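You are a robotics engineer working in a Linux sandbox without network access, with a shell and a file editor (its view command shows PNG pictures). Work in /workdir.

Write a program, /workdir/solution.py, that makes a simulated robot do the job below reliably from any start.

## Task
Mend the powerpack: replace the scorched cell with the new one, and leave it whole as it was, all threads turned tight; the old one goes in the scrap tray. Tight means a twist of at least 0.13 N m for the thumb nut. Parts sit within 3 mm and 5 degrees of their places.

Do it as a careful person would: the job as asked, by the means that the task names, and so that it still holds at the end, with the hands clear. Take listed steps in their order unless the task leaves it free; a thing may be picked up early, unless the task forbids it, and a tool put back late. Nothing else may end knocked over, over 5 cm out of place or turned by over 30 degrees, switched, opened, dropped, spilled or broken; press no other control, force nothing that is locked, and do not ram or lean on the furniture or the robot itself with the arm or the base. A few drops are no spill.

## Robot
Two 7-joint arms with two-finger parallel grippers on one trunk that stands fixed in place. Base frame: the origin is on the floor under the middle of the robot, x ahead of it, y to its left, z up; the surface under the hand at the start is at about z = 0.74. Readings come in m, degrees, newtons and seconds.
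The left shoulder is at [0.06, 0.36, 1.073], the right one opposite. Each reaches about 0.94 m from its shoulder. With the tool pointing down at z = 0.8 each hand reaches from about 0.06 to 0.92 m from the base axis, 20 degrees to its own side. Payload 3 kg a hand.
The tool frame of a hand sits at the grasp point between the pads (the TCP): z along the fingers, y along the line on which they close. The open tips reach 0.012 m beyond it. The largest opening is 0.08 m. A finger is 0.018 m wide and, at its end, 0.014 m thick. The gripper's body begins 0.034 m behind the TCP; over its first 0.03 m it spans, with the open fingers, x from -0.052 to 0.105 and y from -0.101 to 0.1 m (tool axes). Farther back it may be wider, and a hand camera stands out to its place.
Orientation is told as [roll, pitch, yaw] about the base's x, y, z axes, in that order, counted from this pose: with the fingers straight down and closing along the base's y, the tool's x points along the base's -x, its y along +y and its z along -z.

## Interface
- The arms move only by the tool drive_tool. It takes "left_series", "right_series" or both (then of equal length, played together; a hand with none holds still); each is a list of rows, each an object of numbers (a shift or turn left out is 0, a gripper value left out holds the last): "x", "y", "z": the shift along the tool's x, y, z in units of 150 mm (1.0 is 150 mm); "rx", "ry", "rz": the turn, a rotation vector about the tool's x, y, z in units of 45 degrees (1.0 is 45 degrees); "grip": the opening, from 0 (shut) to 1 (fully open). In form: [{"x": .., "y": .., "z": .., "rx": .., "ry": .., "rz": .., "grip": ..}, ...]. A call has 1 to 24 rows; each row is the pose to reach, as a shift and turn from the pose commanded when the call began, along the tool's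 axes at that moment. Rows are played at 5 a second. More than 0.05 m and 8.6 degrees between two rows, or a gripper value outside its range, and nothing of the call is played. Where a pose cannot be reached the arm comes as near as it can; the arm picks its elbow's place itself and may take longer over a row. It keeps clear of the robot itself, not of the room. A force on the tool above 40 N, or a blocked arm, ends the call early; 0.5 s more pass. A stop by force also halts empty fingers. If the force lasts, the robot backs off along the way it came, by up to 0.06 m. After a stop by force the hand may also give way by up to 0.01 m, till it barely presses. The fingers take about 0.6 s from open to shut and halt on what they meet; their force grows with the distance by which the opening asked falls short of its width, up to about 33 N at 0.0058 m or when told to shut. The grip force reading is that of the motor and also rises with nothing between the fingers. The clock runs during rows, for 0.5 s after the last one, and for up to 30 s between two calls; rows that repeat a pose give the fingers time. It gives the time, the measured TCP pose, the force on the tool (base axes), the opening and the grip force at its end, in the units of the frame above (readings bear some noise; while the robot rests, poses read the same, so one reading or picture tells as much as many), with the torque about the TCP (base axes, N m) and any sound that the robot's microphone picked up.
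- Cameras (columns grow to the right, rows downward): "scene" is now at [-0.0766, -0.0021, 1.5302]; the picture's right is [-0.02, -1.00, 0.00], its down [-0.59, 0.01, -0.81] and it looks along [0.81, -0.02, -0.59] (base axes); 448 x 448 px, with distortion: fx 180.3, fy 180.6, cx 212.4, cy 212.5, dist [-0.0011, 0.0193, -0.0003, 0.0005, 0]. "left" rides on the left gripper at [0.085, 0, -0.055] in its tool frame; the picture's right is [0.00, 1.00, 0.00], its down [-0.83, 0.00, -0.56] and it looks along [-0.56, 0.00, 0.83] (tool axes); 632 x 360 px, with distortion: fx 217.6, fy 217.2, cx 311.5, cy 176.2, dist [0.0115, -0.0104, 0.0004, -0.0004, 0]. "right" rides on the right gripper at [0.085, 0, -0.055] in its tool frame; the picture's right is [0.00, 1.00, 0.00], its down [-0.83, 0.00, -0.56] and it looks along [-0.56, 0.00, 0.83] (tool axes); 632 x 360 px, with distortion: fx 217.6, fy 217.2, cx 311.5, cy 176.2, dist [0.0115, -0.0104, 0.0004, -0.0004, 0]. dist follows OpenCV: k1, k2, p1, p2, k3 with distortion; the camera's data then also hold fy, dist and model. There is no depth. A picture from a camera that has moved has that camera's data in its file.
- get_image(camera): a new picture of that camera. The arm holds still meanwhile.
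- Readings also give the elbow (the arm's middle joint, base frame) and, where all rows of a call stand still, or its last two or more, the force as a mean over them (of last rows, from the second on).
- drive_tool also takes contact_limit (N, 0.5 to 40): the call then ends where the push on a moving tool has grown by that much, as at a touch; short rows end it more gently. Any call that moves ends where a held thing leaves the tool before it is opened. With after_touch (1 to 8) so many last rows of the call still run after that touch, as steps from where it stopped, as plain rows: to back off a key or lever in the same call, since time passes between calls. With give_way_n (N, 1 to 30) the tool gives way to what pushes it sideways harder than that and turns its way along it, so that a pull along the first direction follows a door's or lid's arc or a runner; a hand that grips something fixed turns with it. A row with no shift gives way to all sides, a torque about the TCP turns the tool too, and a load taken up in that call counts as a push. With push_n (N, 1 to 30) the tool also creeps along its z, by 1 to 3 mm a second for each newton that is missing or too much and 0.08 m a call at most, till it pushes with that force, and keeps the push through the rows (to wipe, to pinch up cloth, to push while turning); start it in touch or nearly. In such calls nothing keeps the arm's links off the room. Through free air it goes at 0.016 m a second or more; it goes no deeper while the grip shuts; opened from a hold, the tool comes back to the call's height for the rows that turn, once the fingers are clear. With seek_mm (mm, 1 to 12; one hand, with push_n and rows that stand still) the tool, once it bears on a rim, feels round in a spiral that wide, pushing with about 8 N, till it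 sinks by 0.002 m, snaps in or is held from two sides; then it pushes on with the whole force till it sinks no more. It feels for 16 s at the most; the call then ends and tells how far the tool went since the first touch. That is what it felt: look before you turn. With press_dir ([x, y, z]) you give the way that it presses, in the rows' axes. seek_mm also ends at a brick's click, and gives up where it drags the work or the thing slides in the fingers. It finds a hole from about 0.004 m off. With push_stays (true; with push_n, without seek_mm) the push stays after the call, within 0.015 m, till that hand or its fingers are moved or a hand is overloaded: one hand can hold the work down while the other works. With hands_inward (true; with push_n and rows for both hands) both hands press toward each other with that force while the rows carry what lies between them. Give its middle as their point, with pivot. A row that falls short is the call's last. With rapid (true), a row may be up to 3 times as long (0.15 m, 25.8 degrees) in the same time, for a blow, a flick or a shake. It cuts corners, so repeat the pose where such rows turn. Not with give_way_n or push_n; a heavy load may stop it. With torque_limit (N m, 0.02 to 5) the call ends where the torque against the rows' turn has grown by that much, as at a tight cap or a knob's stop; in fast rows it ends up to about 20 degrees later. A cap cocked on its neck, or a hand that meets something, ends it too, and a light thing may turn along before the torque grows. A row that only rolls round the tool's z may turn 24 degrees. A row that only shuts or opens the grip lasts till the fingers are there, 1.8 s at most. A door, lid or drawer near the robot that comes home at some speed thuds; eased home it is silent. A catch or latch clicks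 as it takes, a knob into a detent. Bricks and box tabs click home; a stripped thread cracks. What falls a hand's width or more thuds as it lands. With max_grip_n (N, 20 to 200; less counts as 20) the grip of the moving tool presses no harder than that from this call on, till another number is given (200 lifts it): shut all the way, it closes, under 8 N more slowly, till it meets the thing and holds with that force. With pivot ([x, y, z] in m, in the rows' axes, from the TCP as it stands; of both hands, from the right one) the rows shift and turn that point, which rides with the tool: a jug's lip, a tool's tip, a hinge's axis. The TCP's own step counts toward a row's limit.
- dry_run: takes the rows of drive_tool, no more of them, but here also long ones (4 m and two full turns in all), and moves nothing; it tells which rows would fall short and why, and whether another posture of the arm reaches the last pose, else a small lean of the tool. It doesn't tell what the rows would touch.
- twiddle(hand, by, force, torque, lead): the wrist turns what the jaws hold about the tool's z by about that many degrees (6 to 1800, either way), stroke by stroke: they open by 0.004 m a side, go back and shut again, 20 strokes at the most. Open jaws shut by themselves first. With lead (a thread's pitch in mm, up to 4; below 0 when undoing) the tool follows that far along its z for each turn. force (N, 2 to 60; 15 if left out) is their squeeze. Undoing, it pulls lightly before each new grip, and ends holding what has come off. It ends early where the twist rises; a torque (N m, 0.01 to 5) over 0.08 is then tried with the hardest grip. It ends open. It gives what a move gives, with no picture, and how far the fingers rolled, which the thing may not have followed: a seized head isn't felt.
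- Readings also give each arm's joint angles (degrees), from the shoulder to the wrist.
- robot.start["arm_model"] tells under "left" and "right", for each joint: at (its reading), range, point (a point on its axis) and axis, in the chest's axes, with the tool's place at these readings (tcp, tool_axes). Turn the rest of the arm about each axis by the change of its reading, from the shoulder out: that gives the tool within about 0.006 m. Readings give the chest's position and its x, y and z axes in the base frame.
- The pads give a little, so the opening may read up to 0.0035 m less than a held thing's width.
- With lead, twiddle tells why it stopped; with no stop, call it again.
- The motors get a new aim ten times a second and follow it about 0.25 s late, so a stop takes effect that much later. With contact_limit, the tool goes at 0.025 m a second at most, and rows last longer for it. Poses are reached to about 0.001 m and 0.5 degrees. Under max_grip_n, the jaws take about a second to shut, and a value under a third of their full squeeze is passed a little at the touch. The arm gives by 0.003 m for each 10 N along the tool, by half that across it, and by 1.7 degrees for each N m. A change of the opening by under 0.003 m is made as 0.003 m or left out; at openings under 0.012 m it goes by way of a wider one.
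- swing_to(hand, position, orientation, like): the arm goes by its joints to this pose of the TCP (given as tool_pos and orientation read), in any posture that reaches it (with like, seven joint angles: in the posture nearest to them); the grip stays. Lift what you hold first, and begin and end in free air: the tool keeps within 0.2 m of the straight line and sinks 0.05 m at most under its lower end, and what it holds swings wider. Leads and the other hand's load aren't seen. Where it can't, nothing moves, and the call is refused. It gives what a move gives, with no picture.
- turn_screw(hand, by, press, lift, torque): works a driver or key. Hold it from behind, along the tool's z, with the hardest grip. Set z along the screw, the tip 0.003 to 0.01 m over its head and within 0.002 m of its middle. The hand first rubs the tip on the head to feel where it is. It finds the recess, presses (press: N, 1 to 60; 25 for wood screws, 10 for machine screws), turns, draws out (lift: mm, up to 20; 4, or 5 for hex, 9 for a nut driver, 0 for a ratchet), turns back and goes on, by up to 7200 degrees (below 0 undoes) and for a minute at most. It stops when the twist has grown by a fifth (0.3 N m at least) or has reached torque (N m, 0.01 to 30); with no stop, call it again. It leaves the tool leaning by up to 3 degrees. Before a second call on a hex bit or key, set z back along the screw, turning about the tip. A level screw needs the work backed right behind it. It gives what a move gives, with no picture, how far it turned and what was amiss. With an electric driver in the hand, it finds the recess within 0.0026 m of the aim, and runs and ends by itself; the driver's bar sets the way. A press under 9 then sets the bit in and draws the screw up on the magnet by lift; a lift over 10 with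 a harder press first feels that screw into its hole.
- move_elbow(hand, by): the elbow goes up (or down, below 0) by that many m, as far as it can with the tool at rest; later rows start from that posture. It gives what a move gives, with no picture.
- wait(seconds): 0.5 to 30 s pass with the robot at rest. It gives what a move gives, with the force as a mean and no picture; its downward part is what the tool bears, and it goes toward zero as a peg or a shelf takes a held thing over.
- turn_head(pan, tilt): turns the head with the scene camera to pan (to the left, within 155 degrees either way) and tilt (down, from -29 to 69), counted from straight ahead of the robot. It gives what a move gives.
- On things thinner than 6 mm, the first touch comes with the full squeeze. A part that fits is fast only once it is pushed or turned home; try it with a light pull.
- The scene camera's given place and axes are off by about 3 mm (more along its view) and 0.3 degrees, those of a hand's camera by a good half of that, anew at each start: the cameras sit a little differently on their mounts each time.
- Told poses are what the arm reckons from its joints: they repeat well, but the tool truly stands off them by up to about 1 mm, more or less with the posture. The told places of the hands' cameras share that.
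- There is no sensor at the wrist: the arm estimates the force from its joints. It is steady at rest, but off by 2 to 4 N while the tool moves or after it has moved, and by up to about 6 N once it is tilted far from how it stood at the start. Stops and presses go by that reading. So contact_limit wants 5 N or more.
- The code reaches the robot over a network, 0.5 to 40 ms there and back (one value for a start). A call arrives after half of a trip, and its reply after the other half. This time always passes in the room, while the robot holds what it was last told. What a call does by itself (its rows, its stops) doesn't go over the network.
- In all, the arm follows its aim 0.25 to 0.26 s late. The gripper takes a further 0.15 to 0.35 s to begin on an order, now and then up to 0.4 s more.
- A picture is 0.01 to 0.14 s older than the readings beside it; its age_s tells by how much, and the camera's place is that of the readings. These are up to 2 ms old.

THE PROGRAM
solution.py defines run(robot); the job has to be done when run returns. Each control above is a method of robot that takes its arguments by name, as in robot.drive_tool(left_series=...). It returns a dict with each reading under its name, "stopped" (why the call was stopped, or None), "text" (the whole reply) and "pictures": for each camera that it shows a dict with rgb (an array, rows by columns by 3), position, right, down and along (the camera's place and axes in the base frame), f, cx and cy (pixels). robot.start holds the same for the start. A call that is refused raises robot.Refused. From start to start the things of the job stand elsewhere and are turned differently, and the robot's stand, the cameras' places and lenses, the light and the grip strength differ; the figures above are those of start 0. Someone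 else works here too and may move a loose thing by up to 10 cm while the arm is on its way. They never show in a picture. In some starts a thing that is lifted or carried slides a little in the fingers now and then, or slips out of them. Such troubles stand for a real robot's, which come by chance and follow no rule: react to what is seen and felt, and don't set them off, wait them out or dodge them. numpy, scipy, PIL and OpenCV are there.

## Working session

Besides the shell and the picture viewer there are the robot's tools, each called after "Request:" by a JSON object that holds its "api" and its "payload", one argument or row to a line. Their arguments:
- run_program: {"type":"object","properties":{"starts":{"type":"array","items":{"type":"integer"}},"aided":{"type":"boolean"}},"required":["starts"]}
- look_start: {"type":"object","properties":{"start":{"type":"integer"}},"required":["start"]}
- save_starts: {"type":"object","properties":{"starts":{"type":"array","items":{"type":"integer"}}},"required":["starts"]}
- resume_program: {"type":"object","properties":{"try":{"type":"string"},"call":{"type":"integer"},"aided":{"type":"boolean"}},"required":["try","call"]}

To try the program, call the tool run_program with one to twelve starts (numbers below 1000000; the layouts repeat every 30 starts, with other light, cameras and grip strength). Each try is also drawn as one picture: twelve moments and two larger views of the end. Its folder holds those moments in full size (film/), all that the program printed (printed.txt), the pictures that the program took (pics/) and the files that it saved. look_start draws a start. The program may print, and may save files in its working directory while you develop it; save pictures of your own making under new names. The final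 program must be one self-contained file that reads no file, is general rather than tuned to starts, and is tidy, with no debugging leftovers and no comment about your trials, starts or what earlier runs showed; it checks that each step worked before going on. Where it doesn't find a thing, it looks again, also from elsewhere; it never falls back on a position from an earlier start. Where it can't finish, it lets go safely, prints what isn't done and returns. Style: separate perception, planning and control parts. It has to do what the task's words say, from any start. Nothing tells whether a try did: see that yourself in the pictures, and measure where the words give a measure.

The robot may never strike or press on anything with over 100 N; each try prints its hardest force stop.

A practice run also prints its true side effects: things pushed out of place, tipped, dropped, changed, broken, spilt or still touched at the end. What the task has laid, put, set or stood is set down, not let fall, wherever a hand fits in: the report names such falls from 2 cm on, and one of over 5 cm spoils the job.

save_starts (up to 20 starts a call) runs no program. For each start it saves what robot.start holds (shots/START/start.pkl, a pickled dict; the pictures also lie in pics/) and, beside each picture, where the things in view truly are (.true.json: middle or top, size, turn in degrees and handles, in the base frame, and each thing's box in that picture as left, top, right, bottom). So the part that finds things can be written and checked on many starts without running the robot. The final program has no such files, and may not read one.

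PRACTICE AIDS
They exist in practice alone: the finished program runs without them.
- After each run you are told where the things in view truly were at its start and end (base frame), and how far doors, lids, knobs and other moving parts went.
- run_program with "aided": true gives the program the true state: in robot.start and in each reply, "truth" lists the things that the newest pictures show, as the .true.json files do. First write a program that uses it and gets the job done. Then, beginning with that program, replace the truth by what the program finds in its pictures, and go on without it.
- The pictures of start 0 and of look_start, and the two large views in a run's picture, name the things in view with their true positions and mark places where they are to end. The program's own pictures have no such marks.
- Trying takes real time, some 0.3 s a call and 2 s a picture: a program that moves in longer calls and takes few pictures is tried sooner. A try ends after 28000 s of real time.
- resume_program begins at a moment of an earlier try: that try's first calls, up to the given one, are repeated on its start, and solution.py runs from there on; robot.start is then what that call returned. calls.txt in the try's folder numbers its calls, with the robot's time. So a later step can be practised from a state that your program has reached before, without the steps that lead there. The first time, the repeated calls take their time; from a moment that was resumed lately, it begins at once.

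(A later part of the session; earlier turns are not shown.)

```bash
cd /workdir && cat src/30_plan.py src/40_control.py
```

```text
# ======================================================================== planning

SHOULDERS = {"right": (0.06, -0.36), "left": (0.06, 0.36)}
WRISTS = {"right": 90.0, "left": -90.0}
REACH, WRIST_RANGE = 0.77, 135.0
RESTS = {"right": at(0.35, -0.50, 1.10), "left": at(0.35, 0.58, 1.10)}
VIEWPOINTS = ([at(x, y, 1.06) for x, y in ((0.40, -0.10), (0.40, 0.20), (0.56, 0.20), (0.56, -0.10))]
              + [at(x, y, 1.06, yaw=180) for x, y in ((0.58, -0.10), (0.58, 0.15), (0.42, 0.20), (0.42, -0.10))]
              + [at(0.55, 0.20, 1.06, yaw=90), at(0.68, 0.0, 1.06, yaw=90), at(0.50, -0.30, 1.06)])
CLEAR_HEIGHT = TABLE + 0.125
FULL_OPENING, FINGER_ROOM = 0.08, 0.017
LEAN = 20.0


def reaches(side, place):
    return apart(place, SHOULDERS[side]) <= REACH


def turns_to(side, yaw):
    """Whether the wrist can take this yaw."""
    return abs(nearest_turn(yaw - WRISTS[side], 0, 360)) <= WRIST_RANGE


def can_take(side, pose):
    """Whether the arm can take this pose close over the table. A flat hand has to point toward the arm's shoulder."""
    wrist = to_base(pose, [0.0, 0.0, 0.2])
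    inward = apart(pose, SHOULDERS[side]) - apart(wrist, SHOULDERS[side])
    return reaches(side, pose) and reaches(side, wrist) and turns_to(side, pose[5]) and (pose[4] < 2.5 * LEAN or inward < -0.06)


def yaws_near(side, wanted):
    """Yaws that the wrist can take, the nearest to the wanted one first."""
    return sorted(WRISTS[side] + np.arange(-WRIST_RANGE, WRIST_RANGE + 1, 15.0), key=lambda yaw: abs(yaw - wanted))


def hand_points(opening):
    """Points on the hand, in its own frame: the fingers, the body, the camera with its mount, and the wrist."""
    parts = [lattice([-0.009, 0.009], [side * (opening / 2 + out) for side in ENDS for out in (0.0, thickness)], [z])
             for z, thickness in ((-0.012, 0.014), (0.008, 0.02), (0.028, 0.028))]
    across = np.linspace(-0.104, 0.104, 22)
    parts += [lattice([-0.026, -0.009, 0.009, 0.026], across, [0.03]), lattice([-0.033, 0.033], across, np.linspace(0.045, 0.125, 7)),
              lattice(np.linspace(-0.105, 0.052, 17), [-0.022, -0.007, 0.007, 0.022], [0.034, 0.057, 0.08])]
    return np.concatenate(parts + [ring(0.05, 0.12), ring(0.06, 0.16), ring(0.065, 0.2)])


def hand_over(thing, pose, yaw):
    """The hand's pose at which it holds the upright thing."""
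    return at(pose[0], pose[1], pose[2] + thing.hold_at, yaw=yaw)


def leaning(pose, pitch):
    """The hand's pose, leaning so that the ends of the pads stay where they are and clear of the table."""
    tilted = at(*pose[:3], pitch=pitch, yaw=pose[5])
    return tilted + at(*0.005 * turned(*tilted[3:])[:2, 2], 0.002 * bool(pitch))


def standing_up(thing, pose):
    """The hand's pose at which it holds a fallen thing so that it can stand it up."""
    return leaning(at(*to_base(pose, [0.0, 0.0, thing.waist])[:2], pose[2] + Thing.hold_at - thing.width / 2, yaw=pose[5]), -LEAN)


def grips(thing, side, seat):
    """The poses at which a hand can pick the thing up, in groups, the best first: straight over it, or,
    if it has fallen over, leaning so that it can be stood up."""
    pose, groups = thing.pose, []
    if pose[4]:
        groups.append([standing_up(thing, pose)])
        spots = [at(*to_base(pose, [0.0, 0.0, thing.hull[:, 2].max() / 2])) + at(z=Thing.hold_at - thing.width / 2)]
        yaws = pose[5] + np.array([0, 180, 90, 270, 25, -25, 155, 205])
    else:
        spots = [at(*to_base(pose, [x, 0.0, thing.hold_at])) for x in ((0.0, 0.03, -0.03, 0.055, -0.055) if thing.period else (0.0,))]
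        yaws = pose[5] - seat[5] + np.array([0, 180, 20, -20, 160, 200]) if thing.period else yaws_near(side, WRISTS[side])
    groups += [[leaning(spot + at(yaw=yaw), pitch) for yaw in yaws] for pitch in (0, LEAN, -LEAN, 2 * LEAN) for spot in spots]
    return [[grip for grip in group if can_take(side, grip)] for group in groups]


def attitudes(thing, hand, turn):
    """The ways to set the held thing down, the best first, as poses over the origin."""
    if thing.period:
        return [at(z=TABLE, yaw=hand.aim[5] + hand.hold[5] + yaw) for yaw in (0, -90, 90)[turn:]]
    upright = np.allclose(hand.hold[[3, 5]], 0, atol=5) and hand.hold[4] > -95 + LEAN
    rest = at(z=TABLE) if upright else at(z=TABLE + thing.width / 2, pitch=-90)
    return [rest + at(yaw=yaw) for yaw in (90, 45, 0, 135, 180, -45, -90, -135)]


def span(thing, hold):
    """The size of a thing between the fingers at this hold."""
    return np.ptp(to_base(hold, thing.hull)[:, 1])


def opening_for(thing, hold):
    return min(span(thing, hold) + FINGER_ROOM, FULL_OPENING)


class Table:
    """A map of the table: where it was seen bare, and how high it is built up elsewhere."""

    STEP = 0.004
    XS, YS = np.arange(0.16, 0.96, STEP), np.arange(-0.6, 0.7, STEP)
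    POINTS = lattice(XS, YS, [TABLE])
    MARGIN = 0.028

    def __init__(self, things):
        self.things = things
        self.bare = np.zeros((len(self.XS), len(self.YS)), bool)

    def note(self, view):
        self.bare |= (view.share("table", self.POINTS[:, None]) > 0.7).reshape(self.bare.shape)

    def still_free(self, view, thing, pose):
        """Whether the view shows the table bare where the thing is to lie; what is not, is noted."""
        room = ndimage.distance_transform_edt(~self._footprint(to_base(pose, thing.hull))) * self.STEP < 0.012
        taken = room & (view.share("wood", self.POINTS[:, None]) < 0.3).reshape(self.bare.shape)
        if taken.sum() < 6:
            return True
        self.bare &= ~taken
        return False

    def _cells(self, points):
        cells = np.rint((points[:, :2] - self.POINTS[0, :2]) / self.STEP)
        return np.clip(cells, 0, np.array(self.bare.shape) - 1).astype(np.int32)

    def _footprint(self, points):
        return cv2.fillConvexPoly(np.zeros(self.bare.shape, np.uint8), cv2.convexHull(self._cells(points)[:, ::-1].copy()), 1) > 0

    def _known(self, without=()):
        heights = np.zeros(self.bare.shape)
        for thing in (thing for thing in self.things if thing.pose is not None and thing not in without):
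            for hull in (to_base(thing.pose, points) for points in thing.relief):
                heights = np.maximum(heights, self._footprint(hull) * (hull[:, 2].max() - TABLE))
        return ndimage.maximum_filter(heights, 3)

    def heights(self, without=()):
        """How high things stand. What is neither bare nor known counts as the higher the broader it is."""
        strange = ~self.bare & ~ndimage.binary_dilation(self._known() > 0, iterations=2)
        strange[:np.argmax(self.bare.sum(axis=1) > 50)] = False
        guessed = np.minimum(0.015 + 1.4 * self.STEP * ndimage.distance_transform_edt(strange), 0.28) * strange
        return np.maximum(self._known(without), guessed)

    def _depth(self, heights, points):
        return max(0.0, float((heights[tuple(self._cells(points).T)] + TABLE - points[:, 2]).max()))

    def overlap(self, heights, hand_pose, opening):
        """How deep the hand would reach into what stands on the table."""
        return self._depth(heights, to_base(hand_pose, hand_points(opening)))

    def freest(self, hand_poses, opening, without=()):
        """The first of these poses among those that leave the hand the most room."""
        heights = self.heights(without)
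        return min(hand_poses, key=lambda pose: round(self.overlap(heights, pose, opening), 3))

    def grip(self, thing, sides, seat):
        """The side and the pose of the hand that gets at the thing best; None if no hand does."""
        heights = self.heights((thing,))
        maps = [ndimage.maximum_filter(heights, size) for size in (7, 3, 1)]
        for allowed, side in product((0.002, 0.009), sides):
            for group in grips(thing, side, seat):
                for built_up, pose in product(maps, group):
                    if self.overlap(built_up, pose, opening_for(thing, relative(pose, thing.pose))) < allowed:
                        return side, pose
        return None, None

    def vantage(self, thing, side, wanted):
        """The pose nearest to the wanted one at which the hand is free and its camera has the thing in sight."""
        heights, top = self.heights((thing,)), to_base(thing.pose, thing.hull)

        def hindrance(pose):
            rays = top + np.linspace(0.1, 1.0, 19)[:, None, None] * (to_base(pose, View.EYE) - top)
            return round(self.overlap(heights, pose - at(z=0.01), FULL_OPENING), 3), round(self._depth(heights, rays.reshape(-1, 3)), 2)

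        yaws = [wanted[5]] + yaws_near(side, nearest_turn(wanted[5], WRISTS[side], 360))
        return min((at(*wanted[:2], wanted[2] + up, yaw=yaw) for up in (0.0, 0.04, 0.08) for yaw in yaws if turns_to(side, yaw)), key=hindrance)

    def places(self, view, thing, near=None, radius=0.16):
        """The places at which to look for the thing: not where the view shows another one."""
        points = self.POINTS if near is None else self.POINTS[apart(self.POINTS, near) < radius]
        for other in self.things:
            if type(other) is type(thing) and other is not thing and other.pose is not None or (
                    isinstance(other, Pack) and isinstance(thing, (Cell, Nut)) and other.pose is not None):
                view = view.without(to_base(other.pose, other.hull))
        return points[~np.isnan(view.share("wood", points[:, None] + (0, 0, 0.015))), :2]

    def parking(self, thing, near, attitudes, side, placing):
        """A free place for the thing that this arm and the right one reach; `placing` gives the hand's pose for it."""
        heights = self.heights((thing,))
        room = self.STEP * ndimage.distance_transform_edt(self.bare & (heights == 0))
        points = self.POINTS[(room.ravel() > self.MARGIN + thing.width / 2) & (self.POINTS[:, 0] > 0.33)][::3]
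        points = points[reaches("right", points) & reaches(side, points)]
        outline = np.concatenate([thing.hull, border(*np.ptp(thing.hull[:, :2], axis=0), 0.0)]) if thing.period else thing.hull
        for point in points[np.argsort(apart(points, near))]:
            for pose in (attitude + at(*point[:2]) for attitude in attitudes):
                if room[tuple(self._cells(to_base(pose, outline)).T)].min() > self.MARGIN and can_take(side, placing(pose)):
                    hand_poses = [placing(pose)] + ([standing_up(thing, pose)] if pose[4] else [])
                    if can_take("right" if pose[4] else side, hand_poses[-1]) and all(
                            self.overlap(heights, hand_pose, thing.width + 2 * FINGER_ROOM) < 0.002 for hand_pose in hand_poses):
                        return pose
        return None


# ========================================================================= control


class Mishap(Exception):
    """A step went wrong in a way that another try may mend."""


class Hand:
    """One arm. `pose` is where it reads to be and `aim` where it is reckoned to be commanded.
    `held` is the thing in its fingers and `hold` that thing's pose in the frame of the hand."""

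    TO_TOOL = np.array([-1.0, 1.0, -1.0])
    ROWS, SHIFT_UNIT, TURN_UNIT = 22, 0.15, 45.0
    TOUCH = 6.0

    def __init__(self, robot, side):
        self.robot, self.side = robot, side
        self.mount, self.held, self.hold = np.zeros(6), None, None
        self._read(robot.start)
        self.aim = self.pose.copy()

    def _read(self, reply):
        self.pose = at(*reply[self.side + "_tool_pos"], *reply[self.side + "_orientation"])
        self.gap, self.rolled = reply[self.side + "_finger_gap"], reply.get("fingers rolled", 0.0)
        way = self.pose[:2] - SHOULDERS[self.side]
        wound = np.degrees(np.arctan2(way[1], way[0])) - np.sign(WRISTS[self.side]) * reply[self.side + "_joint angles"][6]
        self.pose[5] = nearest_turn(self.pose[5], wound, 360)

    def _call(self, control, end=None, **arguments):
        """Runs a control of the robot that should lead to the pose `end`; gives the reason if it stopped."""
        try:
            reply = control(**arguments)
        except self.robot.Refused as refusal:
            raise Mishap(f"the robot refused a move ({refusal})") from refusal
        self._read(reply)
        self.aim = self.pose.copy() if reply["stopped"] or end is None else end.copy()
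        return reply["stopped"]

    def _drive(self, poses, opening=None, **options):
        grip = {} if opening is None else {"grip": float(min(opening / FULL_OPENING, 1.0))}
        rows = {self.side + "_series": [dict(self._row(pose), **grip) for pose in poses]}
        return self._call(self.robot.drive_tool, poses[-1], **rows, **options)

    def _row(self, pose):
        shift = to_own(self.aim, pose[:3]) * self.TO_TOOL / self.SHIFT_UNIT
        turn = Rotation.from_matrix(turned(*self.aim[3:]).T @ turned(*pose[3:])).as_rotvec(degrees=True)
        return dict(zip(("x", "y", "z", "rx", "ry", "rz"), map(float, (*shift, *(turn * self.TO_TOOL / self.TURN_UNIT)))))

    def _line(self, end, step, opening=None, **options):
        way = end - self.aim
        count = int(np.ceil(max(np.linalg.norm(way[:3]) / step, np.linalg.norm(way[3:]) / 7.5, 1e-6)))
        poses = [self.aim + way * k / count for k in range(1, count + 1)] + [end]
        for first in range(0, len(poses), self.ROWS):
            stopped = self._drive(poses[first:first + self.ROWS], opening, **options)
            if stopped:
                self.check_fingers()
                return stopped
        return None

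    def move(self, pose, opening=None, step=None):
        """Goes straight through free air."""
        stopped = self._line(pose, step or (0.025 if self.held else 0.04), opening)
        if stopped or np.linalg.norm(self.pose[:3] - pose[:3]) > 0.006:
            self.aim = self.pose.copy()
            raise Mishap(f"the {self.side} hand did not get to its place ({stopped or 'out of reach'})")
        self.aim += 0.3 * (self.pose - self.aim)

    def move_level(self, height, step=None):
        """Goes straight up or down to this height."""
        self.move(at(*self.aim[:2], height, *self.aim[3:]), step=step)

    def lowest(self, pose):
        """How far the hand and what it holds reach below the TCP."""
        points = hand_points(self.gap)
        if self.held:
            points = np.concatenate([points, to_base(self.hold, self.held.hull)])
        return pose[2] - to_base(pose, points)[:, 2].min()

    def rise(self, height=0.0):
        height = max(height, CLEAR_HEIGHT + self.lowest(self.aim))
        if self.aim[2] < height - 0.002:
            self.move_level(height)

    def travel(self, pose, opening=None):
        """Goes up, across and down; a short way it goes straight."""
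        pose = at(*pose[:5], nearest_turn(pose[5], WRISTS[self.side], 360))
        if apart(pose, self.aim) > 0.012 or np.abs(pose[3:] - self.aim[3:]).max() > 8:
            height = max(pose[2], CLEAR_HEIGHT + self.lowest(pose))
            self.rise(height)
            self.move(at(*pose[:2], max(height, self.aim[2]), *pose[3:]), opening)
            if pose[2] > self.aim[2] - 0.001:
                return
        self.move(pose, opening)

    def settle(self, pose):
        """Goes to the pose and makes up for what the arm falls short by."""
        for _ in range(3):
            self.travel(pose)
            if np.linalg.norm(self.pose[:3] - pose[:3]) < 0.0004:
                break
            self.aim[:3] = self.pose[:3]

    def lower(self, height, step=0.002):
        """Goes straight down to the height or till it touches; gives the height of a touch, else None."""
        for _ in range(4):
            before = self.pose[2]
            if not self._line(at(*self.aim[:2], height, *self.aim[3:]), step, contact_limit=self.TOUCH):
                return None
            if before - self.pose[2] < 0.0015:
                break
        return self.pose[2]

    def set_opening(self, opening):
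        self._drive([self.aim], opening)

    def holds(self):
        return abs(self.gap - span(self.held, self.hold)) < 0.0045

    def check_fingers(self):
        """Gives up the held thing as lost if the fingers have shut past it."""
        if self.held and not self.holds():
            thing = self.held
            thing.pose, thing.lost = at(*self.pose[:2], TABLE, yaw=self.pose[5] + self.hold[5]), True
            self.release()
            raise Mishap(f"the {thing.name} has left the fingers")

    def take(self, thing, pose):
        """Shuts the fingers on the thing, which is at this pose and lines up with them."""
        self.set_opening(0.0)
        if thing.period or pose[4]:
            pose = at(*pose[:5], nearest_turn(self.pose[5], pose[5], 90))
        else:
            pose = at(*pose[:5], self.pose[5])
        self.held, self.hold = thing, relative(at(*self.pose[:3], 0.0, *self.pose[4:]), pose)
        self.hold[1] -= to_base(self.hold, thing.hull)[:, 1].mean()
        if not self.holds():
            self.release()
            raise Mishap(f"the fingers did not get the {thing.name}")
        thing.pose = None

    def release(self):
        self.set_opening(opening_for(self.held, self.hold))
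        self.held = self.hold = None

    def placing(self, pose):
        """The hand's pose that puts the held thing at this pose."""
        return compose(pose, relative(self.hold, at()))

    def twiddle(self, angle, torque):
        """Turns the nut between the fingers by the angle at most (below 0: undoes it); gives why it stopped."""
        lead = float(np.sign(angle)) * THREAD_PITCH * 1000
        return self._call(self.robot.twiddle, hand=self.side, by=angle, force=30, torque=torque, lead=lead) or ""

    def look(self):
        picture = self.robot.get_image(camera=self.side)["pictures"][self.side]
        return View(picture, self.pose, self.mount, self.gap)
```

```bash
cd /workdir && cat src/50_job.py
```

```text
# ========================================================================= the job


class Unfinished(Exception):
    """The job cannot go on."""


class Job:
    TRIES = 6
    SURE = 0.4
    SNUG, TIGHTENING, PROOF = 0.12, 0.19, 0.16
    ALL_THE_WAY, SLACK = 3600, 0.0006
    FEELING = np.concatenate([np.zeros((1, 3)), ring(0.0015, 0.0, count=6), ring(0.003, 0.0, count=8)])

    def __init__(self, robot):
        self.right, self.left = Hand(robot, "right"), Hand(robot, "left")
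        self.hand = self.right
        self.pack, self.tray = Pack("powerpack"), Tray("scrap tray")
        self.lid, self.frame = Lid("lid"), Frame("frame")
        self.new, self.old = Cell("new cell"), Cell("scorched cell", scorched=True)
        self.nuts = {end: Nut("thumb nut") for end in ENDS}
        self.table = Table([self.pack, self.tray, self.lid, self.frame, self.new, self.old, *self.nuts.values()])
        self.home, self.lid_seat, self.frame_seat = None, at(z=LID_SEAT), at(z=FRAME_SEAT)
        self.surveyed = self.scrapped = self.swapped = self.checked = False
        self.screwed, self.tight = set(), set()

    # ---- the steps in their order

    def to_do(self):
        """The steps that are left, as (what is to be done, how it is done), from what was last seen."""
        pack, nut = self.pack, dict(zip(ENDS, ("the first thumb nut", "the second thumb nut")))
        opening = not self.swapped or (pack.lid and not pack.frame)
        cocked = [end for end in self.screwed if pack.nuts[end] > 0.003]
        steps = [
            *[(f"take {nut[end]} off", partial(self.remove_nut, end), end in (pack.nuts if opening else cocked)) for end in ENDS],
            ("take the lid off", self.remove_lid, opening and pack.lid),
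            ("take the frame off", self.remove_frame, opening and pack.frame),
            ("put the scorched cell in the tray", self.scrap_old, not self.scrapped),
            ("put the new cell in", self.insert_new, not self.swapped),
            ("put the frame back", self.replace_frame, opening or not pack.frame),
            ("put the lid back", self.replace_lid, opening or not pack.lid),
            *[(f"screw {nut[end]} on", partial(self.replace_nut, end), end not in self.screwed) for end in ENDS],
            *[(f"tighten {nut[end]}", partial(self.tighten_nut, end), end not in self.tight) for end in ENDS],
            ("see that the scorched cell is still in the tray", self.check_tray, not self.checked),
        ]
        return [(what, step) for what, step, needed in steps if needed]

    def work(self):
        """Looks, does the next step, and so on till none is left."""
        tries = Counter()
        while True:
            what = "see how the work stands"
            try:
                self.let_go()
                self.take_stock()
                if not self.to_do():
                    return
                what, step = self.to_do()[0]
                if tries[what] < self.TRIES:
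                    step()
            except Mishap as mishap:
                print(f"While trying to {what}: {mishap}.")
            tries[what] += 1
            if tries[what] > self.TRIES:
                raise Unfinished(f"too many tries to {what}")

    def leave(self):
        """Sets down what is still held and takes the hands clear of the work."""
        for _ in range(3):
            try:
                self.let_go()
                self.right.travel(RESTS["right"])
                return
            except (Mishap, Unfinished) as trouble:
                print(f"While clearing the hands: {trouble}.")

    def remove_nut(self, end):
        hand = self.hand
        self.screwed.discard(end)
        self.tight.clear()
        self.reach_nut(end)
        if "come off" not in self.turn_nut(end, -self.ALL_THE_WAY, self.TIGHTENING + 0.02):
            raise Mishap("the nut does not come off")
        hand.take(self.nuts[end], hand.pose - at(z=Nut.hold_at))
        self.lift(0.012)
        self.park()

    def remove_lid(self):
        self.take_off(self.lid, self.lid_seat)
        self.park()

    def remove_frame(self):
        self.take_off(self.frame, self.frame_seat)
        self.park()

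    def scrap_old(self):
        scorched = [socket for socket, scorched in self.pack.cells.items() if scorched]
        if len(scorched) == 1 and self.old.pose is None:
            self.take_off(self.old, at(SOCKET_X[scorched[0]], 0.0, SOCKET_FLOOR))
        elif self.old.pose is not None and not scorched:
            if self.old_in_tray():
                self.scrapped = True
                return
            self.pick(self.old)
        else:
            raise Mishap("the scorched cell cannot be told from the others")
        self.close_in(self.tray, lambda: at(*self.tray.pose[:2], 0.95, yaw=self.hand.aim[5]))
        floor = self.tray.pose + at(z=TRAY_FLOOR)
        hand_poses = [hand_over(self.old, floor, yaw) for yaw in yaws_near(self.hand.side, self.hand.aim[5])]
        self.set_down(at(*floor[:3], yaw=self.table.freest(hand_poses, self.old.width + FINGER_ROOM, (self.tray,))[5]))
        self.scrapped = self.old_in_tray()

    def old_in_tray(self):
        self.close_in(self.old, lambda: at(*self.old.pose[:2], 0.91, yaw=self.hand.aim[5]))
        self.close_in(self.tray, lambda: at(*self.tray.pose[:2], 0.91, yaw=self.hand.aim[5]))
        return self.tray.contains(self.old, self.old.pose)

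    def check_tray(self):
        self.scrapped = self.checked = self.old_in_tray()

    def insert_new(self):
        empty = [x for socket, x in enumerate(SOCKET_X) if socket not in self.pack.cells]
        if len(empty) != 1:
            raise Mishap("the empty socket cannot be told from the others")
        self.pick(self.new)
        self.seat(at(empty[0], 0.0, SOCKET_FLOOR), HOLDER_TOP + 0.006, 0.008)

    def replace_frame(self):
        if self.frame.pose is not None:
            self.pick(self.frame, self.frame_seat)
            self.seat(self.frame_seat, STUD_TOP, 0.003)
            return
        self.pick(self.lid, self.lid_seat)
        under = self.picked_at - at(z=FRAME_HEIGHT)
        sureness, pose = recognise(self.look_beside(under), self.frame, under)
        if sureness >= self.SURE:
            self.frame.pose = pose
        else:
            self.seat_lid()

    def replace_lid(self):
        self.pick(self.lid, self.lid_seat)
        self.seat_lid()

    def seat_lid(self):
        self.seat(self.lid_seat, STUD_TOP + (0.0 if self.pack.frame else FRAME_HEIGHT), 0.003)
        self.pack.frame = frame_shows(self.look_from(compose(self.pack.pose, at(0.0, 0.12, 0.14, yaw=-90))), self.pack.pose)

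    def replace_nut(self, end):
        """The lid rocks on the cells, so the first nut stays just short of it till the second is on."""
        if end in self.pack.nuts:
            self.reach_nut(end)
        else:
            self.pick(self.nuts[end])
            self.seat(at(end * STUD_X, 0.0, NUT_SEAT + THREAD_LENGTH), STUD_TOP, 0.002)
            self.hand.move_level(TABLE + NUT_SEAT + THREAD_LENGTH + Nut.hold_at)
        if -end in self.screwed:
            self.snug_nut(end)
        else:
            rise = min(self.pack.nuts.get(end, THREAD_LENGTH), THREAD_LENGTH)
            self.turn_nut(end, 360 * max(rise - self.SLACK, 0.0) / THREAD_PITCH, self.SNUG)
        self.screwed.add(end)

    def snug_nut(self, end):
        if "torque" not in self.turn_nut(end, self.ALL_THE_WAY, self.SNUG):
            raise Mishap("the nut does not come down on the lid")

    def tighten_nut(self, end):
        """Tightening one nut also draws the other tight, so the last one is tried before it is turned."""
        self.reach_nut(end)
        if not self.tight:
            self.snug_nut(end)
            self.hand.twiddle(65, self.TIGHTENING)
        for _ in range(3):
            if "torque" in self.hand.twiddle(10, self.PROOF):
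                self.tight.add(end)
                return
            self.hand.twiddle(20, self.TIGHTENING)
        raise Mishap("the nut still turns")

    # ---- looking

    def take_stock(self):
        """Looks what is on the pack, and finds what has left it and is not known to be elsewhere."""
        if not self.surveyed:
            self.survey()
        self.inspect()
        pack = self.pack
        self.screwed &= set(pack.nuts)
        self.tight &= self.screwed
        if not pack.lid and not pack.frame:
            self.swapped = len(pack.cells) == len(SOCKET_X) and not any(pack.cells.values())
        under_lid = self.lid.pose is not None and self.lid.pose[2] > TABLE + FRAME_HEIGHT / 2
        on_pack = {self.tray: False, self.new: self.swapped, self.lid: pack.lid, self.frame: pack.frame or pack.lid or under_lid,
                   self.old: any(pack.cells.values()) or (not self.swapped and (pack.lid or pack.frame)),
                   **{self.nuts[end]: end in pack.nuts for end in ENDS}}
        for thing, there in on_pack.items():
            if there:
                thing.pose, thing.lost = None, False
            elif thing.pose is None or thing.lost:
                self.search(thing)

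    def survey(self):
        self.left.travel(RESTS["left"])
        views = [self.look_from(viewpoint) for viewpoint in VIEWPOINTS[:4]]
        for thing in (self.pack, self.tray, self.new):
            sureness, pose = max((detect(view, thing, self.table.places(view, thing)) for view in views), key=lambda sight: sight[0])
            thing.pose = pose if sureness >= self.SURE else None
        if self.pack.pose is None:
            self.search(self.pack)
        self.pack.pose[5] = nearest_turn(self.pack.pose[5], 90, 180)
        self.inspect()
        self.calibrate()
        self.surveyed = True

    def calibrate(self):
        """Finds how the camera sits on the hand, from views of the pack from three sides."""
        views = [self.look_from(compose(self.pack.pose, pose)) for pose in (
            at(0.0, 0.02, 0.23, yaw=90), at(0.0, 0.045, 0.16, yaw=90), at(0.01, 0.0, 0.185), at(0.0, -0.045, 0.16, yaw=-90))]
        fit = Fit(views, self.pack.shape, self.pack.pose, mount_free=(0.002,) * 3 + (0.2,) * 3)
        if fit.support < 0.6:
            raise Mishap("the views of the pack do not agree")
        self.pack.pose = self.home = fit.pose
        self.hand.mount += fit.mount_change
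        if self.pack.lid:
            self.lid_seat = relative(fit.pose, lettered_way(views[-1], compose(fit.pose, at(z=LID_SEAT))))

    def inspect(self):
        """Looks where the pack is and what is on it."""
        view = self.close_in(self.pack, lambda: compose(self.pack.pose, at(0.0, -0.01, 0.18, yaw=-90)))
        vars(self.pack).update(vars(read_pack(view, self.pack)))
        if self.home is None or np.abs(relative(self.home, self.pack.pose) / [0.01, 0.01, 1, 1, 1, 8]).max() > 1:
            self.home = self.pack.pose

    def look(self):
        hand, view = self.hand, self.hand.look()
        if hand.held:
            view = view.without(to_base(hand.pose, to_base(hand.hold, hand.held.hull)))
        self.table.note(view)
        return view

    def look_from(self, pose):
        self.hand.travel(pose, None if self.hand.held else FULL_OPENING)
        return self.look()

    def look_beside(self, pose):
        """Looks down past the held thing at this place."""
        yaw = pose[5] if turns_to(self.hand.side, pose[5]) else pose[5] + 180
        aside = 0.13 if self.hand.held.period else 0.09
        sides = [compose(at(*pose[:2], TABLE, yaw=yaw), at(0.0, aside * side, 0.15 + self.hand.lowest(at()))) for side in ENDS]
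        return self.look_from(min(sides, key=lambda side: apart(side, SHOULDERS[self.hand.side])))

    def sight(self, thing, view, near=None):
        """Takes the thing's pose from the view; tells whether that shows it."""
        sureness, pose = detect(view, thing, self.table.places(view, thing, near))
        if sureness < self.SURE:
            return False
        if not thing.period and self.tray.pose is not None and self.tray.contains(thing, pose):
            pose = recognise(view, thing, pose + at(z=TRAY_FLOOR))[1]
        if thing.period and thing.pose is not None:
            pose[5] = nearest_turn(pose[5], thing.pose[5], thing.period)
        thing.pose, thing.lost = pose, False
        return True

    def search(self, thing):
        """Looks for the thing from one viewpoint after the other, the nearest to its last place first."""
        last = self.pack.pose if thing.pose is None else thing.pose
        for viewpoint in VIEWPOINTS if last is None else sorted(VIEWPOINTS, key=lambda pose: apart(to_base(pose, [0.03, 0.0, 0.0]), last)):
            if self.sight(thing, self.look_from(viewpoint)):
                return
        raise Unfinished(f"the {thing.name} is not to be seen")

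    def close_in(self, thing, viewpoint):
        """Looks at the thing from the viewpoint for its pose, till it is seen where it was expected."""
        for _ in range(4):
            expected, view = thing.pose, self.look_from(viewpoint())
            if self.sight(thing, view, expected):
                if apart(thing.pose, expected) < 0.012 and thing.pose[4] == expected[4]:
                    return view
            elif self.hand is self.right:
                self.search(thing)
            else:
                break
        thing.lost = True
        raise Mishap(f"the {thing.name} is not seen in one place")

    def check_hold(self):
        """Looks how the held thing sits in the fingers."""
        hand = self.hand
        hand.check_fingers()
        if np.abs(hand.hold[3:5]).max() < LEAN / 2:
            hand.hold = read_hold(hand.look(), hand.held, hand.hold)

    # ---- handling

    def reach(self, hand_pose, opening):
        """Brings the open fingers down to this pose."""
        self.hand.travel(hand_pose + at(z=0.035), opening)
        self.hand.settle(hand_pose + at(z=0.02))
        if (self.hand.lower(hand_pose[2], 0.004) or 0.0) > hand_pose[2] + 0.002:
            raise Mishap("the fingers met something on the way down")

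    def lift(self, height):
        self.hand.move_level(self.hand.aim[2] + height, 0.006)

    def take_off(self, thing, seat):
        """Lifts the thing from its seat on the pack."""
        pose = compose(self.pack.pose, seat)
        self.reach(hand_over(thing, pose, self.pack.pose[5]), thing.width + FINGER_ROOM)
        self.hand.take(thing, pose)
        self.lift(0.04)

    def pick(self, thing, seat=None):
        """Picks the thing up with the right hand straight over it. Where that cannot be done, one of the
        hands first brings it to a free place, and stands it up or turns it round."""
        for _ in range(5):
            side, _ = self.table.grip(thing, ("right", "left"), seat)
            if side == "left":
                self.right.travel(RESTS["right"])
                self.hand = self.left
            self.pick_up(thing, seat)
            hold = self.hand.hold
            wrong_way = thing.period and abs(nearest_turn(hold[5] - seat[5], 0, 360)) > 90
            if self.hand is self.right and abs(hold[0]) < 0.01 and abs(hold[4]) < LEAN / 2 and not wrong_way:
                return
            self.park(turn=wrong_way)
            self.let_go()
        raise Mishap(f"the {thing.name} does not come to lie as it is needed")

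    def pick_up(self, thing, seat):
        hand = self.hand

        def grip():
            _, pose = self.table.grip(thing, (hand.side,), seat)
            if pose is None:
                thing.lost = True
                raise Mishap(f"the {hand.side} hand cannot get at the {thing.name}")
            return pose

        view = self.close_in(thing, lambda: self.table.vantage(thing, hand.side, grip() + at(z=0.09 if thing.period else 0.06)))
        if thing is self.lid:
            thing.pose = lettered_way(view, thing.pose)
        self.picked_at, pose = thing.pose, grip()
        self.reach(pose, opening_for(thing, relative(pose, thing.pose)))
        hand.take(thing, thing.pose)
        self.lift(0.012)

    def park(self, turn=False):
        """Sets the held thing down on a free place near the pack, upright if the hand can lean that far;
        with `turn`, a quarter turn further."""
        hand, thing = self.hand, self.hand.held
        for _ in range(4):
            place = self.table.parking(thing, self.pack.pose - at(x=0.12), attitudes(thing, hand, turn), hand.side, hand.placing)
            if place is None:
                break
            if self.table.still_free(self.look_beside(place), thing, place):
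                self.set_down(place)
                return self.close_in(thing, lambda: self.table.vantage(thing, hand.side, at(*thing.pose[:2], 0.85, yaw=hand.aim[5])
                                                                       + at(z=0.0 if thing.pose[4] else thing.hold_at - 0.02)))
        raise Unfinished(f"there is no free place for the {thing.name}")

    def set_down(self, pose):
        hand, thing = self.hand, self.hand.held
        hand.travel(hand.placing(pose) + at(z=0.04))
        self.check_hold()
        hand_pose = hand.placing(pose)
        hand.travel(hand_pose + at(z=0.02))
        over = (hand.lower(hand_pose[2] - 0.008) or hand_pose[2]) - hand_pose[2]
        on_frame = thing is self.lid and abs(over - FRAME_HEIGHT) < 0.003
        if over > 0.014:
            raise Mishap(f"something is in the way of the {thing.name}")
        hand.release()
        thing.pose = pose + at(z=FRAME_HEIGHT * on_frame)
        self.lift(0.03)

    def seat(self, place, entry, tolerance):
        """Puts the held thing into its place on the pack; it begins to go in at the height `entry`."""
        hand, thing, pack = self.hand, self.hand.held, self.pack
        sureness, pose = recognise(self.look_beside(pack.pose), pack, pack.pose, (4, 3, 2))
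        if sureness < self.SURE or apart(pose, pack.pose) > 0.003:
            raise Mishap("the pack is no longer where it was")
        hand.travel(hand.placing(compose(pack.pose, place)) + at(z=CLEAR_HEIGHT - TABLE - place[2]))
        for offset in self.FEELING:
            self.check_hold()
            hand_pose = hand.placing(compose(pack.pose, place + at(*offset)))
            hand.settle(hand_pose + at(z=entry + 0.004 - place[2]))
            touch = hand.lower(hand_pose[2] - 0.007)
            if touch is not None and touch < hand_pose[2] + tolerance:
                hand.release()
                return
            hand.move_level(hand_pose[2] + entry + 0.004 - place[2], 0.006)
        raise Mishap(f"the {thing.name} does not go into its place")

    def reach_nut(self, end):
        rise = self.pack.nuts[end] if self.pack.nuts[end] > 0.002 else 0.0
        seat = compose(self.pack.pose, at(end * STUD_X, 0.0, NUT_SEAT + min(rise, THREAD_LENGTH)))
        self.reach(hand_over(Nut, seat, 90), Nut.width + 0.01)

    def turn_nut(self, end, angle, torque):
        """Turns the nut between the fingers by the angle at most; gives the reason if that stopped.
        After each round the nut is drawn back to where it was at first, since turning drags the pack."""
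        hand, stopped = self.hand, ""
        anchor = to_base(self.home, [end * STUD_X, 0.0, 0.0])
        for _ in range(5):
            if stopped or abs(angle) < 45 or hand.pose[2] < TABLE + NUT_SEAT + Nut.hold_at - 0.003:
                break
            stopped = hand.twiddle(float(np.clip(angle, -1080, 1080)), torque)
            angle -= hand.rolled
            if "come off" not in stopped and 0.0015 < apart(hand.pose, anchor) < 0.015:
                hand.set_opening(0.0)
                if abs(hand.gap - Nut.width) > 0.003:
                    raise Mishap("the fingers do not hold the thumb nut")
                hand.move(at(*anchor[:2], hand.aim[2], yaw=hand.aim[5]), step=0.002)
        return stopped

    def let_go(self):
        """Sets down what the hand still holds and leaves it open and clear."""
        hand = self.hand
        hand.check_fingers()
        if hand.held:
            self.park()
        elif hand.gap < 0.028:
            hand.set_opening(0.032)
        hand.rise()
        if hand is self.left:
            hand.travel(RESTS["left"])
            self.hand = self.right


def run(robot):
    job = Job(robot)
    try:
        job.work()
    except Unfinished as reason:
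        print(f"Stopped: {reason}.")
    job.leave()
    undone = [what for what, _ in job.to_do()]
    print("Not done: " + "; ".join(undone) + "." if undone else "The powerpack is mended.")
```

```bash
cd /workdir && cat dev/hook.py dev/ed.py dev/tools.py dev/show.py brief.sh && ls dev runs && cat dev/x_cell.py dev/x_nuts.py
```

```text
# ---- development hooks
import traceback as _tb, json as _json, sys as _sys, time as _time, builtins as _bi
_LOG=[]; _T=[0.0]; _OUT=open('trace.txt','w')
def say(*a):
    _bi.print('%6.1f'%_T[0],*a,file=_OUT,flush=True)
def print(*a): say('PRINT',*a); _bi.print(*a)
np.set_printoptions(suppress=True,linewidth=200,precision=2)
def _f(p): return 'None' if p is None else '[%.1f %.1f %.1f | %.1f %.1f %.1f]'%(p[0]*1e3,p[1]*1e3,p[2]*1e3,*p[3:])
class _Spy:
    def __init__(s,r): s.r=r; s.start=r.start; s.Refused=r.Refused; s.n=0; s.truth=None
    def __getattr__(s,name):
        def call(**k):
            s.n+=1
            rep=getattr(s.r,name)(**k)
            if 't' in rep: _T[0]=rep['t']
            st=rep.get('stopped')
            if st and 'as much as was asked' not in st and name!='twiddle': say('  #%d STOP'%s.n,name,st[:150],rep.get('right_tool_pos'),rep.get('right_force'),rep.get('right_finger_gap'))
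            if name=='twiddle': say('  #%d twiddle'%s.n,k['by'],k.get('torque'),'->',rep.get('fingers rolled'),rep['right_tool_pos'],rep['right_orientation'],st)
            extra=[l for l in rep.get('text','').split('\n') if any(w in l for w in ('sound','heard','thud','click','crack','short'))]
            if extra: say('  #%d'%s.n,extra)
            if name=='get_image':
                t=rep.get('truth'); s.truth=(t['things'] if isinstance(t,dict) else t) or []
            return rep
        return call
_look=Hand.look
def _look2(self):
    v=_look(self); r=self.robot
    _LOG.append(dict(n=r.n,side=self.side,pose=self.pose.tolist(),mount=self.mount.tolist(),gap=self.gap,truth=r.truth,t=_T[0],held=self.held and self.held.name,hold=None if self.hold is None else self.hold.tolist(),by=[f.name for f in _tb.extract_stack()[::-1][1:8] if f.name!='g']))
    _json.dump(_LOG,open('log.json','w')); _look2.spy=r
    return v
Hand.look=_look2
_NAMES={'powerpack':'powerpack base','lid':'contact lid','frame':'cell frame'}
def _true(name,pose):
    c=[x for x in (_look2.spy.truth or []) if x['name']==_NAMES.get(name,name) and 'centre' in x]
    if not c or pose is None: return ''
    x=min(c,key=lambda x:np.hypot(x['centre'][0]-pose[0],x['centre'][1]-pose[1])); return 'true %s yaw %s tilt %s'%(x['centre'],x['yaw'],x.get('tilt'))
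def _wrap(cls,name,after=None):
    f=getattr(cls,name)
    def g(self,*a,**k):
        if after is None: say('#%d'%self.hand.robot.n,name,*[getattr(x,'name',None) or (_f(x) if isinstance(x,np.ndarray) else x if not callable(x) else '') for x in a])
        r=f(self,*a,**k)
        if after: after(self,r,*a)
        return r
    setattr(cls,name,g)
for _n in ('remove_nut','remove_lid','remove_frame','scrap_old','insert_new','replace_frame','replace_lid','replace_nut','tighten_nut','check_tray','search','pick_up','set_down','seat','hand_across','stand_up','tip_over'):
    if hasattr(Job,_n): _wrap(Job,_n)
_wrap(Job,'inspect',lambda s,r:say('  #%d pack'%s.hand.robot.n,_f(s.pack.pose),'lid' if s.pack.lid else 'frame' if s.pack.frame else ''.join('x' if s.pack.cells.get(k) else 'o' if k in s.pack.cells else '-' for k in range(4)),{k:round(float(v)*1e3,1) for k,v in s.pack.nuts.items()},_true('powerpack',s.pack.pose)))
_wrap(Job,'sight',lambda s,r,t,*a:(t is not s.pack or not r) and say('  #%d sight'%s.hand.robot.n,t.name,r,_f(t.pose),_true(t.name,t.pose)))
_wrap(Job,'calibrate',lambda s,r:say('  mount',_f(s.hand.mount),'seat',_f(s.lid_seat)))
_wrap(Job,'seat_lid',lambda s,r:say('  frame shows',s.pack.frame))
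_wrap(Table,'still_free',lambda s,r,v,t,p:r or say('  not free',_f(p)))
_wrap(Hand,'lower',lambda s,r,h,*a:r and say('  #%d touch %.1f over %.1f'%(s.robot.n,(r-h)*1e3,h*1e3),_f(s.pose)))
_wrap(Hand,'take',lambda s,r,*a:say('  #%d take'%s.robot.n,s.side[0],s.gap,_f(s.hold),'hand %.0f %.0f'%(s.pose[4],s.pose[5])))
_rh=read_hold
def read_hold(view,thing,hold):
    h=_rh(view,thing,hold); w=compose(view.frame,h); c=to_base(w,[0,0,{'lid':0.0075,'frame':0.0045,'thumb nut':0.0065}.get(thing.name,0.033)])
    say('  #%d hold'%_look2.spy.n,'same' if h is hold else 'SLID',_f(h),'centre',(c*1e3).round(1),_true(thing.name,w)); return h
_run=run
def run(robot):
    try: _run(_Spy(robot))
    finally: say('end')
def sub(f,a,b):
    s=open(f).read(); assert s.count(a)==1,(f,a,s.count(a)); open(f,'w').write(s.replace(a,b))
def between(f,a,b,new):
    s=open(f).read(); i=s.index(a); j=s.index(b,i); open(f,'w').write(s[:i]+new+s[j:])
G,P,L,C,J=('/workdir/src/'+n+'.py' for n in ('10_geometry','20_percept','30_plan','40_control','50_job'))
import json,glob,os,sys
import numpy as np, cv2
np.set_printoptions(suppress=True,linewidth=200,precision=2)
src=''.join(open(f).read() for f in sorted(glob.glob('/workdir/src/*.py')))
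exec(compile(src,'src','exec'),globals())
def F(p): return 'None' if p is None else '[%.1f %.1f %.1f | %.1f %.1f %.1f]'%(p[0]*1e3,p[1]*1e3,p[2]*1e3,*p[3:])
def entries(run):
    """log entries with their picture files"""
    run=run if '/' in run else '/workdir/runs/'+run
    log=json.load(open(run+'/log.json'))
    fs={s:[f for f in sorted(glob.glob(run+'/pics/*_%s.png'%s),key=lambda f:int(os.path.basename(f).split('_')[0])) if not os.path.basename(f).startswith('000_')] for s in ('left','right')}
    for s in fs:
        L=[l for l in log if l['side']==s]
        if len(L)==len(fs[s]):
            for l,f in zip(L,fs[s]): l['file']=f
        else:
            P=[(f,np.array(json.load(open(f[:-4]+'.json'))['position'])) for f in fs[s]]; k=0
            for l in L:
                eye=to_base(np.array(l['pose']),View.EYE)
                while k<len(P) and np.linalg.norm(P[k][1]-eye)>0.006: k+=1
                if k<len(P): l['file']=P[k][0]; k+=1
    last={s:[l for l in log if l['side']==s][-1]['mount'] for s in fs if any(l['side']==s for l in log)}
    for l in log: l['final']=last[l['side']]; l['by']=[x for x in l['by'] if x!='_look2']
    return [l for l in log if 'file' in l]
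def view(l,final=True):
    f=l['file']; d=json.load(open(f[:-4]+'.json')); d['rgb']=cv2.imread(f)[:,:,::-1].copy()
    v=View(d,np.array(l['pose']),np.array(l['final' if final else 'mount']),l['gap']); v.rgb=d['rgb']; v.log=l; return v
def true(l,name,near=None):
    c=[x for x in l['truth'] or [] if x['name']==name and 'centre' in x]
    if near is not None: c.sort(key=lambda x:np.hypot(x['centre'][0]-near[0],x['centre'][1]-near[1]))
    return c[0] if c else None
def draw(e,s=3,pad=25,crop=True):
    im=cv2.resize(e.view.rgb[:,:,::-1],None,fx=s,fy=s,interpolation=cv2.INTER_CUBIC)
    q=lambda p:tuple(np.int32(np.round(((p+0.5)*s-0.5)*16)).tolist())
    for p,n,o,st in zip(e.pixels,e.normal,e.offset,e.strength):
        cv2.circle(im,q(p),16,(0,255,0) if st>0.3 and abs(o)<1.2 else (0,0,255),-1,cv2.LINE_AA,4)
        if st>0.3: cv2.line(im,q(p),q(p+n*o*4),(0,255,255),1,cv2.LINE_AA,4)
    if crop and len(e.pixels):
        l,t=np.maximum(0,(e.pixels.min(0)-pad)*s).astype(int); r,b=((e.pixels.max(0)+pad)*s).astype(int); im=im[t:b,l:r]
    return im
sys.path.insert(0,'/workdir')
from mont import mont
from tools import *
ims=[]
for a in sys.argv[1:]:
    run,ns=a.split(':'); f={l['n']:l['file'] for l in entries(run)}
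    for n in map(int,ns.split(',')):
        k=min(f,key=lambda x:abs(x-n)); im=cv2.imread(f[k]); cv2.putText(im,'%s %d'%(run,k),(2,12),0,0.45,(0,255,255),1); ims.append(im)
mont(ims,2,1.25 if len(ims)<=4 else 1.1,out='/workdir/v/a.png')
#!/bin/sh
# brief.sh runs... : condensed traces
for r in "$@"; do echo "== $r"; grep -E "${PAT:-PRINT|STOP|DROP|LANDED|False|SLID|search|Error|not free}" $r/trace.txt | sed -E 's/drive_tool stopped in row [0-9]+ \((right|left) hand\): //; s/; the commanded pose is now[a-z ]*//; s/\.0\b//g; s/  +/ /g; s/thumb //; s/While trying to //' | cut -c1-${W:-170} | head -${N:-30}; done
dev:
base.py
c1.py
c2.py
e1.py
e10.py
e11.py
e2.py
e3.py
e4.py
e5.py
e6.py
e7.py
e8.py
e9.py
ed.py
hand0.py
holds.py
hook.py
ph.py
show.py
t1.py
t2.py
t3.py
t4.py
t5.py
t6.py
t7.py
t8.py
t9.py
tools.py
tr.py
u1.py
u2.py
u3.py
u4.py
u5.py
u6.py
u7.py
u8.py
u9.py
x1.py
x2.py
x_cell.py
x_nuts.py
x_photo.py
x_twist.py

runs:
002_start1
004_start1
005_start1
006_start1
007_start1
008_start1
009_start1
010_start1
011_start1
012_start1
013_start1
014_start1
015_start1
016_start1
017_start1
018_start0
018_start12
018_start14
018_start19
018_start2
018_start25
018_start28
018_start3
018_start5
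018_start7
018_start8
018_start9
019_start1
020_start1
020_start3
021_start1
021_start3
022_start12
022_start3
022_start5
022_start8
023_start1
023_start12
023_start3
023_start7
024_start3
025_start0
025_start10
025_start11
025_start4
025_start5
025_start6
025_start8
025_start9
026_start0
026_start5
026_start8
026_start9
027_start0
028_start0
029_start0
029_start1
029_start10
029_start11
029_start13
029_start2
029_start4
029_start5
029_start6
029_start7
029_start8
029_start9
030_start0
030_start11
030_start6
031_start0
031_start11
031_start6
032_start0
032_start6
033_start0
033_start11
033_start6
034_start0
034_start11
034_start6
def drop(job, rng, thing):
    """carry as in the job and open the fingers on the way"""
    hand=job.hand; hand.rise(0.15+TABLE+hand.lowest(hand.aim))
    place=job.table.parking(thing, job.pack.pose-at(x=0.12,y=-0.1*rng.rand()), [at(z=TABLE,yaw=hand.aim[5]+hand.hold[5])], hand.side, hand.placing)
    d=rng.rand()*360; w=turned(0,0,d)[:,0]; spin=rng.choice([0,0,1,-1])*rng.rand()*7
    a=hand.aim.copy(); a[:2]=place[:2]-w[:2]*0.1
    if not turns_to('right',a[5]+spin*7): spin=-spin
    hand.move(a); rows=[]
    for k in range(1,8):
        rows.append(dict(hand._row(hand.aim+at(*(w*0.025*k),yaw=spin*k)),grip=0.0 if k<2 else 0.6))
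    r=hand.robot.drive_tool(right_series=rows); hand._read(r); hand.aim=hand.pose.copy()
    say('DROP at',_f(place),'dir %.0f spin %.1f'%(d,spin),r['stopped'])
    thing.pose,thing.lost=at(*place[:3]),True; hand.held=hand.hold=None
    job.look_from(at(place[0]+0.02,place[1],1.0,yaw=90))
    say('LANDED',[(t['centre'],t['tilt'],t['yaw']) for t in _look2.spy.truth if t['name']==_NAMES.get(thing.name,thing.name)])
def run(robot):
    job=Job(_Spy(robot)); rng=np.random.RandomState(int(abs(robot.start['right_tool_pos'][0])*1e4))
    try:
        job.take_stock()
        for k in range(3):
            try:
                job.pick(job.new)
                if k==2: job.park(); break
                drop(job,rng,job.new); job.search(job.new)
            except Mishap as m:
                print('mishap',m); job.let_go(); job.take_stock()
    except Unfinished as u: print('unfinished',u)
_init=Job.__init__
def _init2(self,robot):
    _init(self,robot); self.swapped=self.scrapped=True
Job.__init__=_init2
```

```bash
cd /workdir && cat dev/u9.py dev/u8.py; cat mont.py; ls runs/029_start13; nproc; free -g
```

```text
from tools import *
for run in sys.argv[1:]:
    out=[]
    for l in entries(run):
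        t=true(l,'new cell')
        if l['held'] or not t or l['by'][1]!='look_from' or t['centre'][2]>0.776 or l['by'][2] not in('close_in','search') or l['by'][3]=='inspect': continue
        v=view(l); c=np.array(t['centre']); th=Cell('c'); tb=Table([th]); pk=Pack('p'); tp=true(l,'powerpack base') or true(l,'contact lid')
        if tp: pk.pose=at(*tp['centre'][:2],TABLE,yaw=tp['yaw']); tb.things.append(pk)
        s,p=detect(v,th,tb.places(v,th,c))
        if p is None: out.append('%d:none'%l['n']); continue
        e=(to_base(p,[0,0,0.033])-c)*1e3
        out.append('%d:%.2f t%d(%.0f %.0f %s)'%(l['n'],s,t['tilt'],e[0],e[1],'y%.0f'%(p[5]%360) if p[4] else 'up'))
    print(run,' '.join(out[:14]))
from tools import *
ims=[]
for a in sys.argv[1:]:
    run,n=a.split(':'); l=[l for l in entries(run) if l['n']==int(n)][0]; v=view(l); t=true(l,'new cell'); th=Cell('c'); c=np.array(t['centre'])
    poses=[at(c[0],c[1],TABLE)] if t['tilt']<10 or t['tilt']>170 else [at(*(c+turned(0,0,y)[:,0]*0.033)[:2],TABLE+CELL_RADIUS,0,-90,y) for y in (t['yaw']+90,t['yaw']-90)]
    for p in poses:
        fit=Fit([v],th.shape,p,Fit.FLAT if p[4] else Fit.ROUND,reaches=(4,3,2))
        print(a,F(p),F(fit.pose),'sup %.2f seen %.0f halo %.2f'%(fit.support,fit.seen,v.halo(to_base(fit.pose,th.hull))),[round(float(v.share(cn,to_base(fit.pose,pts))),2) for cn,_,pts in th.marks])
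        ims.append(draw(fit.edges[0],4,12))
mont([cv2.resize(i,(int(i.shape[1]*400/i.shape[0]),400)) for i in ims],8,1,out='/workdir/v/a.png')
import cv2,sys,numpy as np
def mont(files,cols,scale=1.0,crop=None,out='v/m.png',label=True):
    ims=[]
    for f in files:
        im=cv2.imread(f) if isinstance(f,str) else f
        if crop: im=im[crop[1]:crop[3],crop[0]:crop[2]]
        im=cv2.resize(im,None,fx=scale,fy=scale,interpolation=cv2.INTER_CUBIC if scale>1 else cv2.INTER_AREA)
        if label and isinstance(f,str): cv2.putText(im,f[-34:],(2,12),0,0.4,(0,255,255),1)
        ims.append(im)
    h=max(i.shape[0] for i in ims); w=max(i.shape[1] for i in ims)
    rows=(len(ims)+cols-1)//cols
    M=np.zeros((rows*h,cols*w,3),np.uint8)
    for k,i in enumerate(ims):
        r,c=divmod(k,cols); M[r*h:r*h+i.shape[0],c*w:c*w+i.shape[1]]=i
    cv2.imwrite(out,M)
if __name__=='__main__':
    import argparse
    p=argparse.ArgumentParser(); p.add_argument('files',nargs='+'); p.add_argument('-c',type=int,default=2); p.add_argument('-s',type=float,default=1); p.add_argument('-o',default='v/m.png'); p.add_argument('--crop',type=int,nargs=4)
    a=p.parse_args(); mont(a.files,a.c,a.s,a.crop,a.o)
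calls.txt
film
film.png
log.json
pics
printed.txt
solution.py
trace.txt
2
               total        used        free      shared  buff/cache   available
Mem:               3           0           3           0           0           3
Swap:              0           0           0
```

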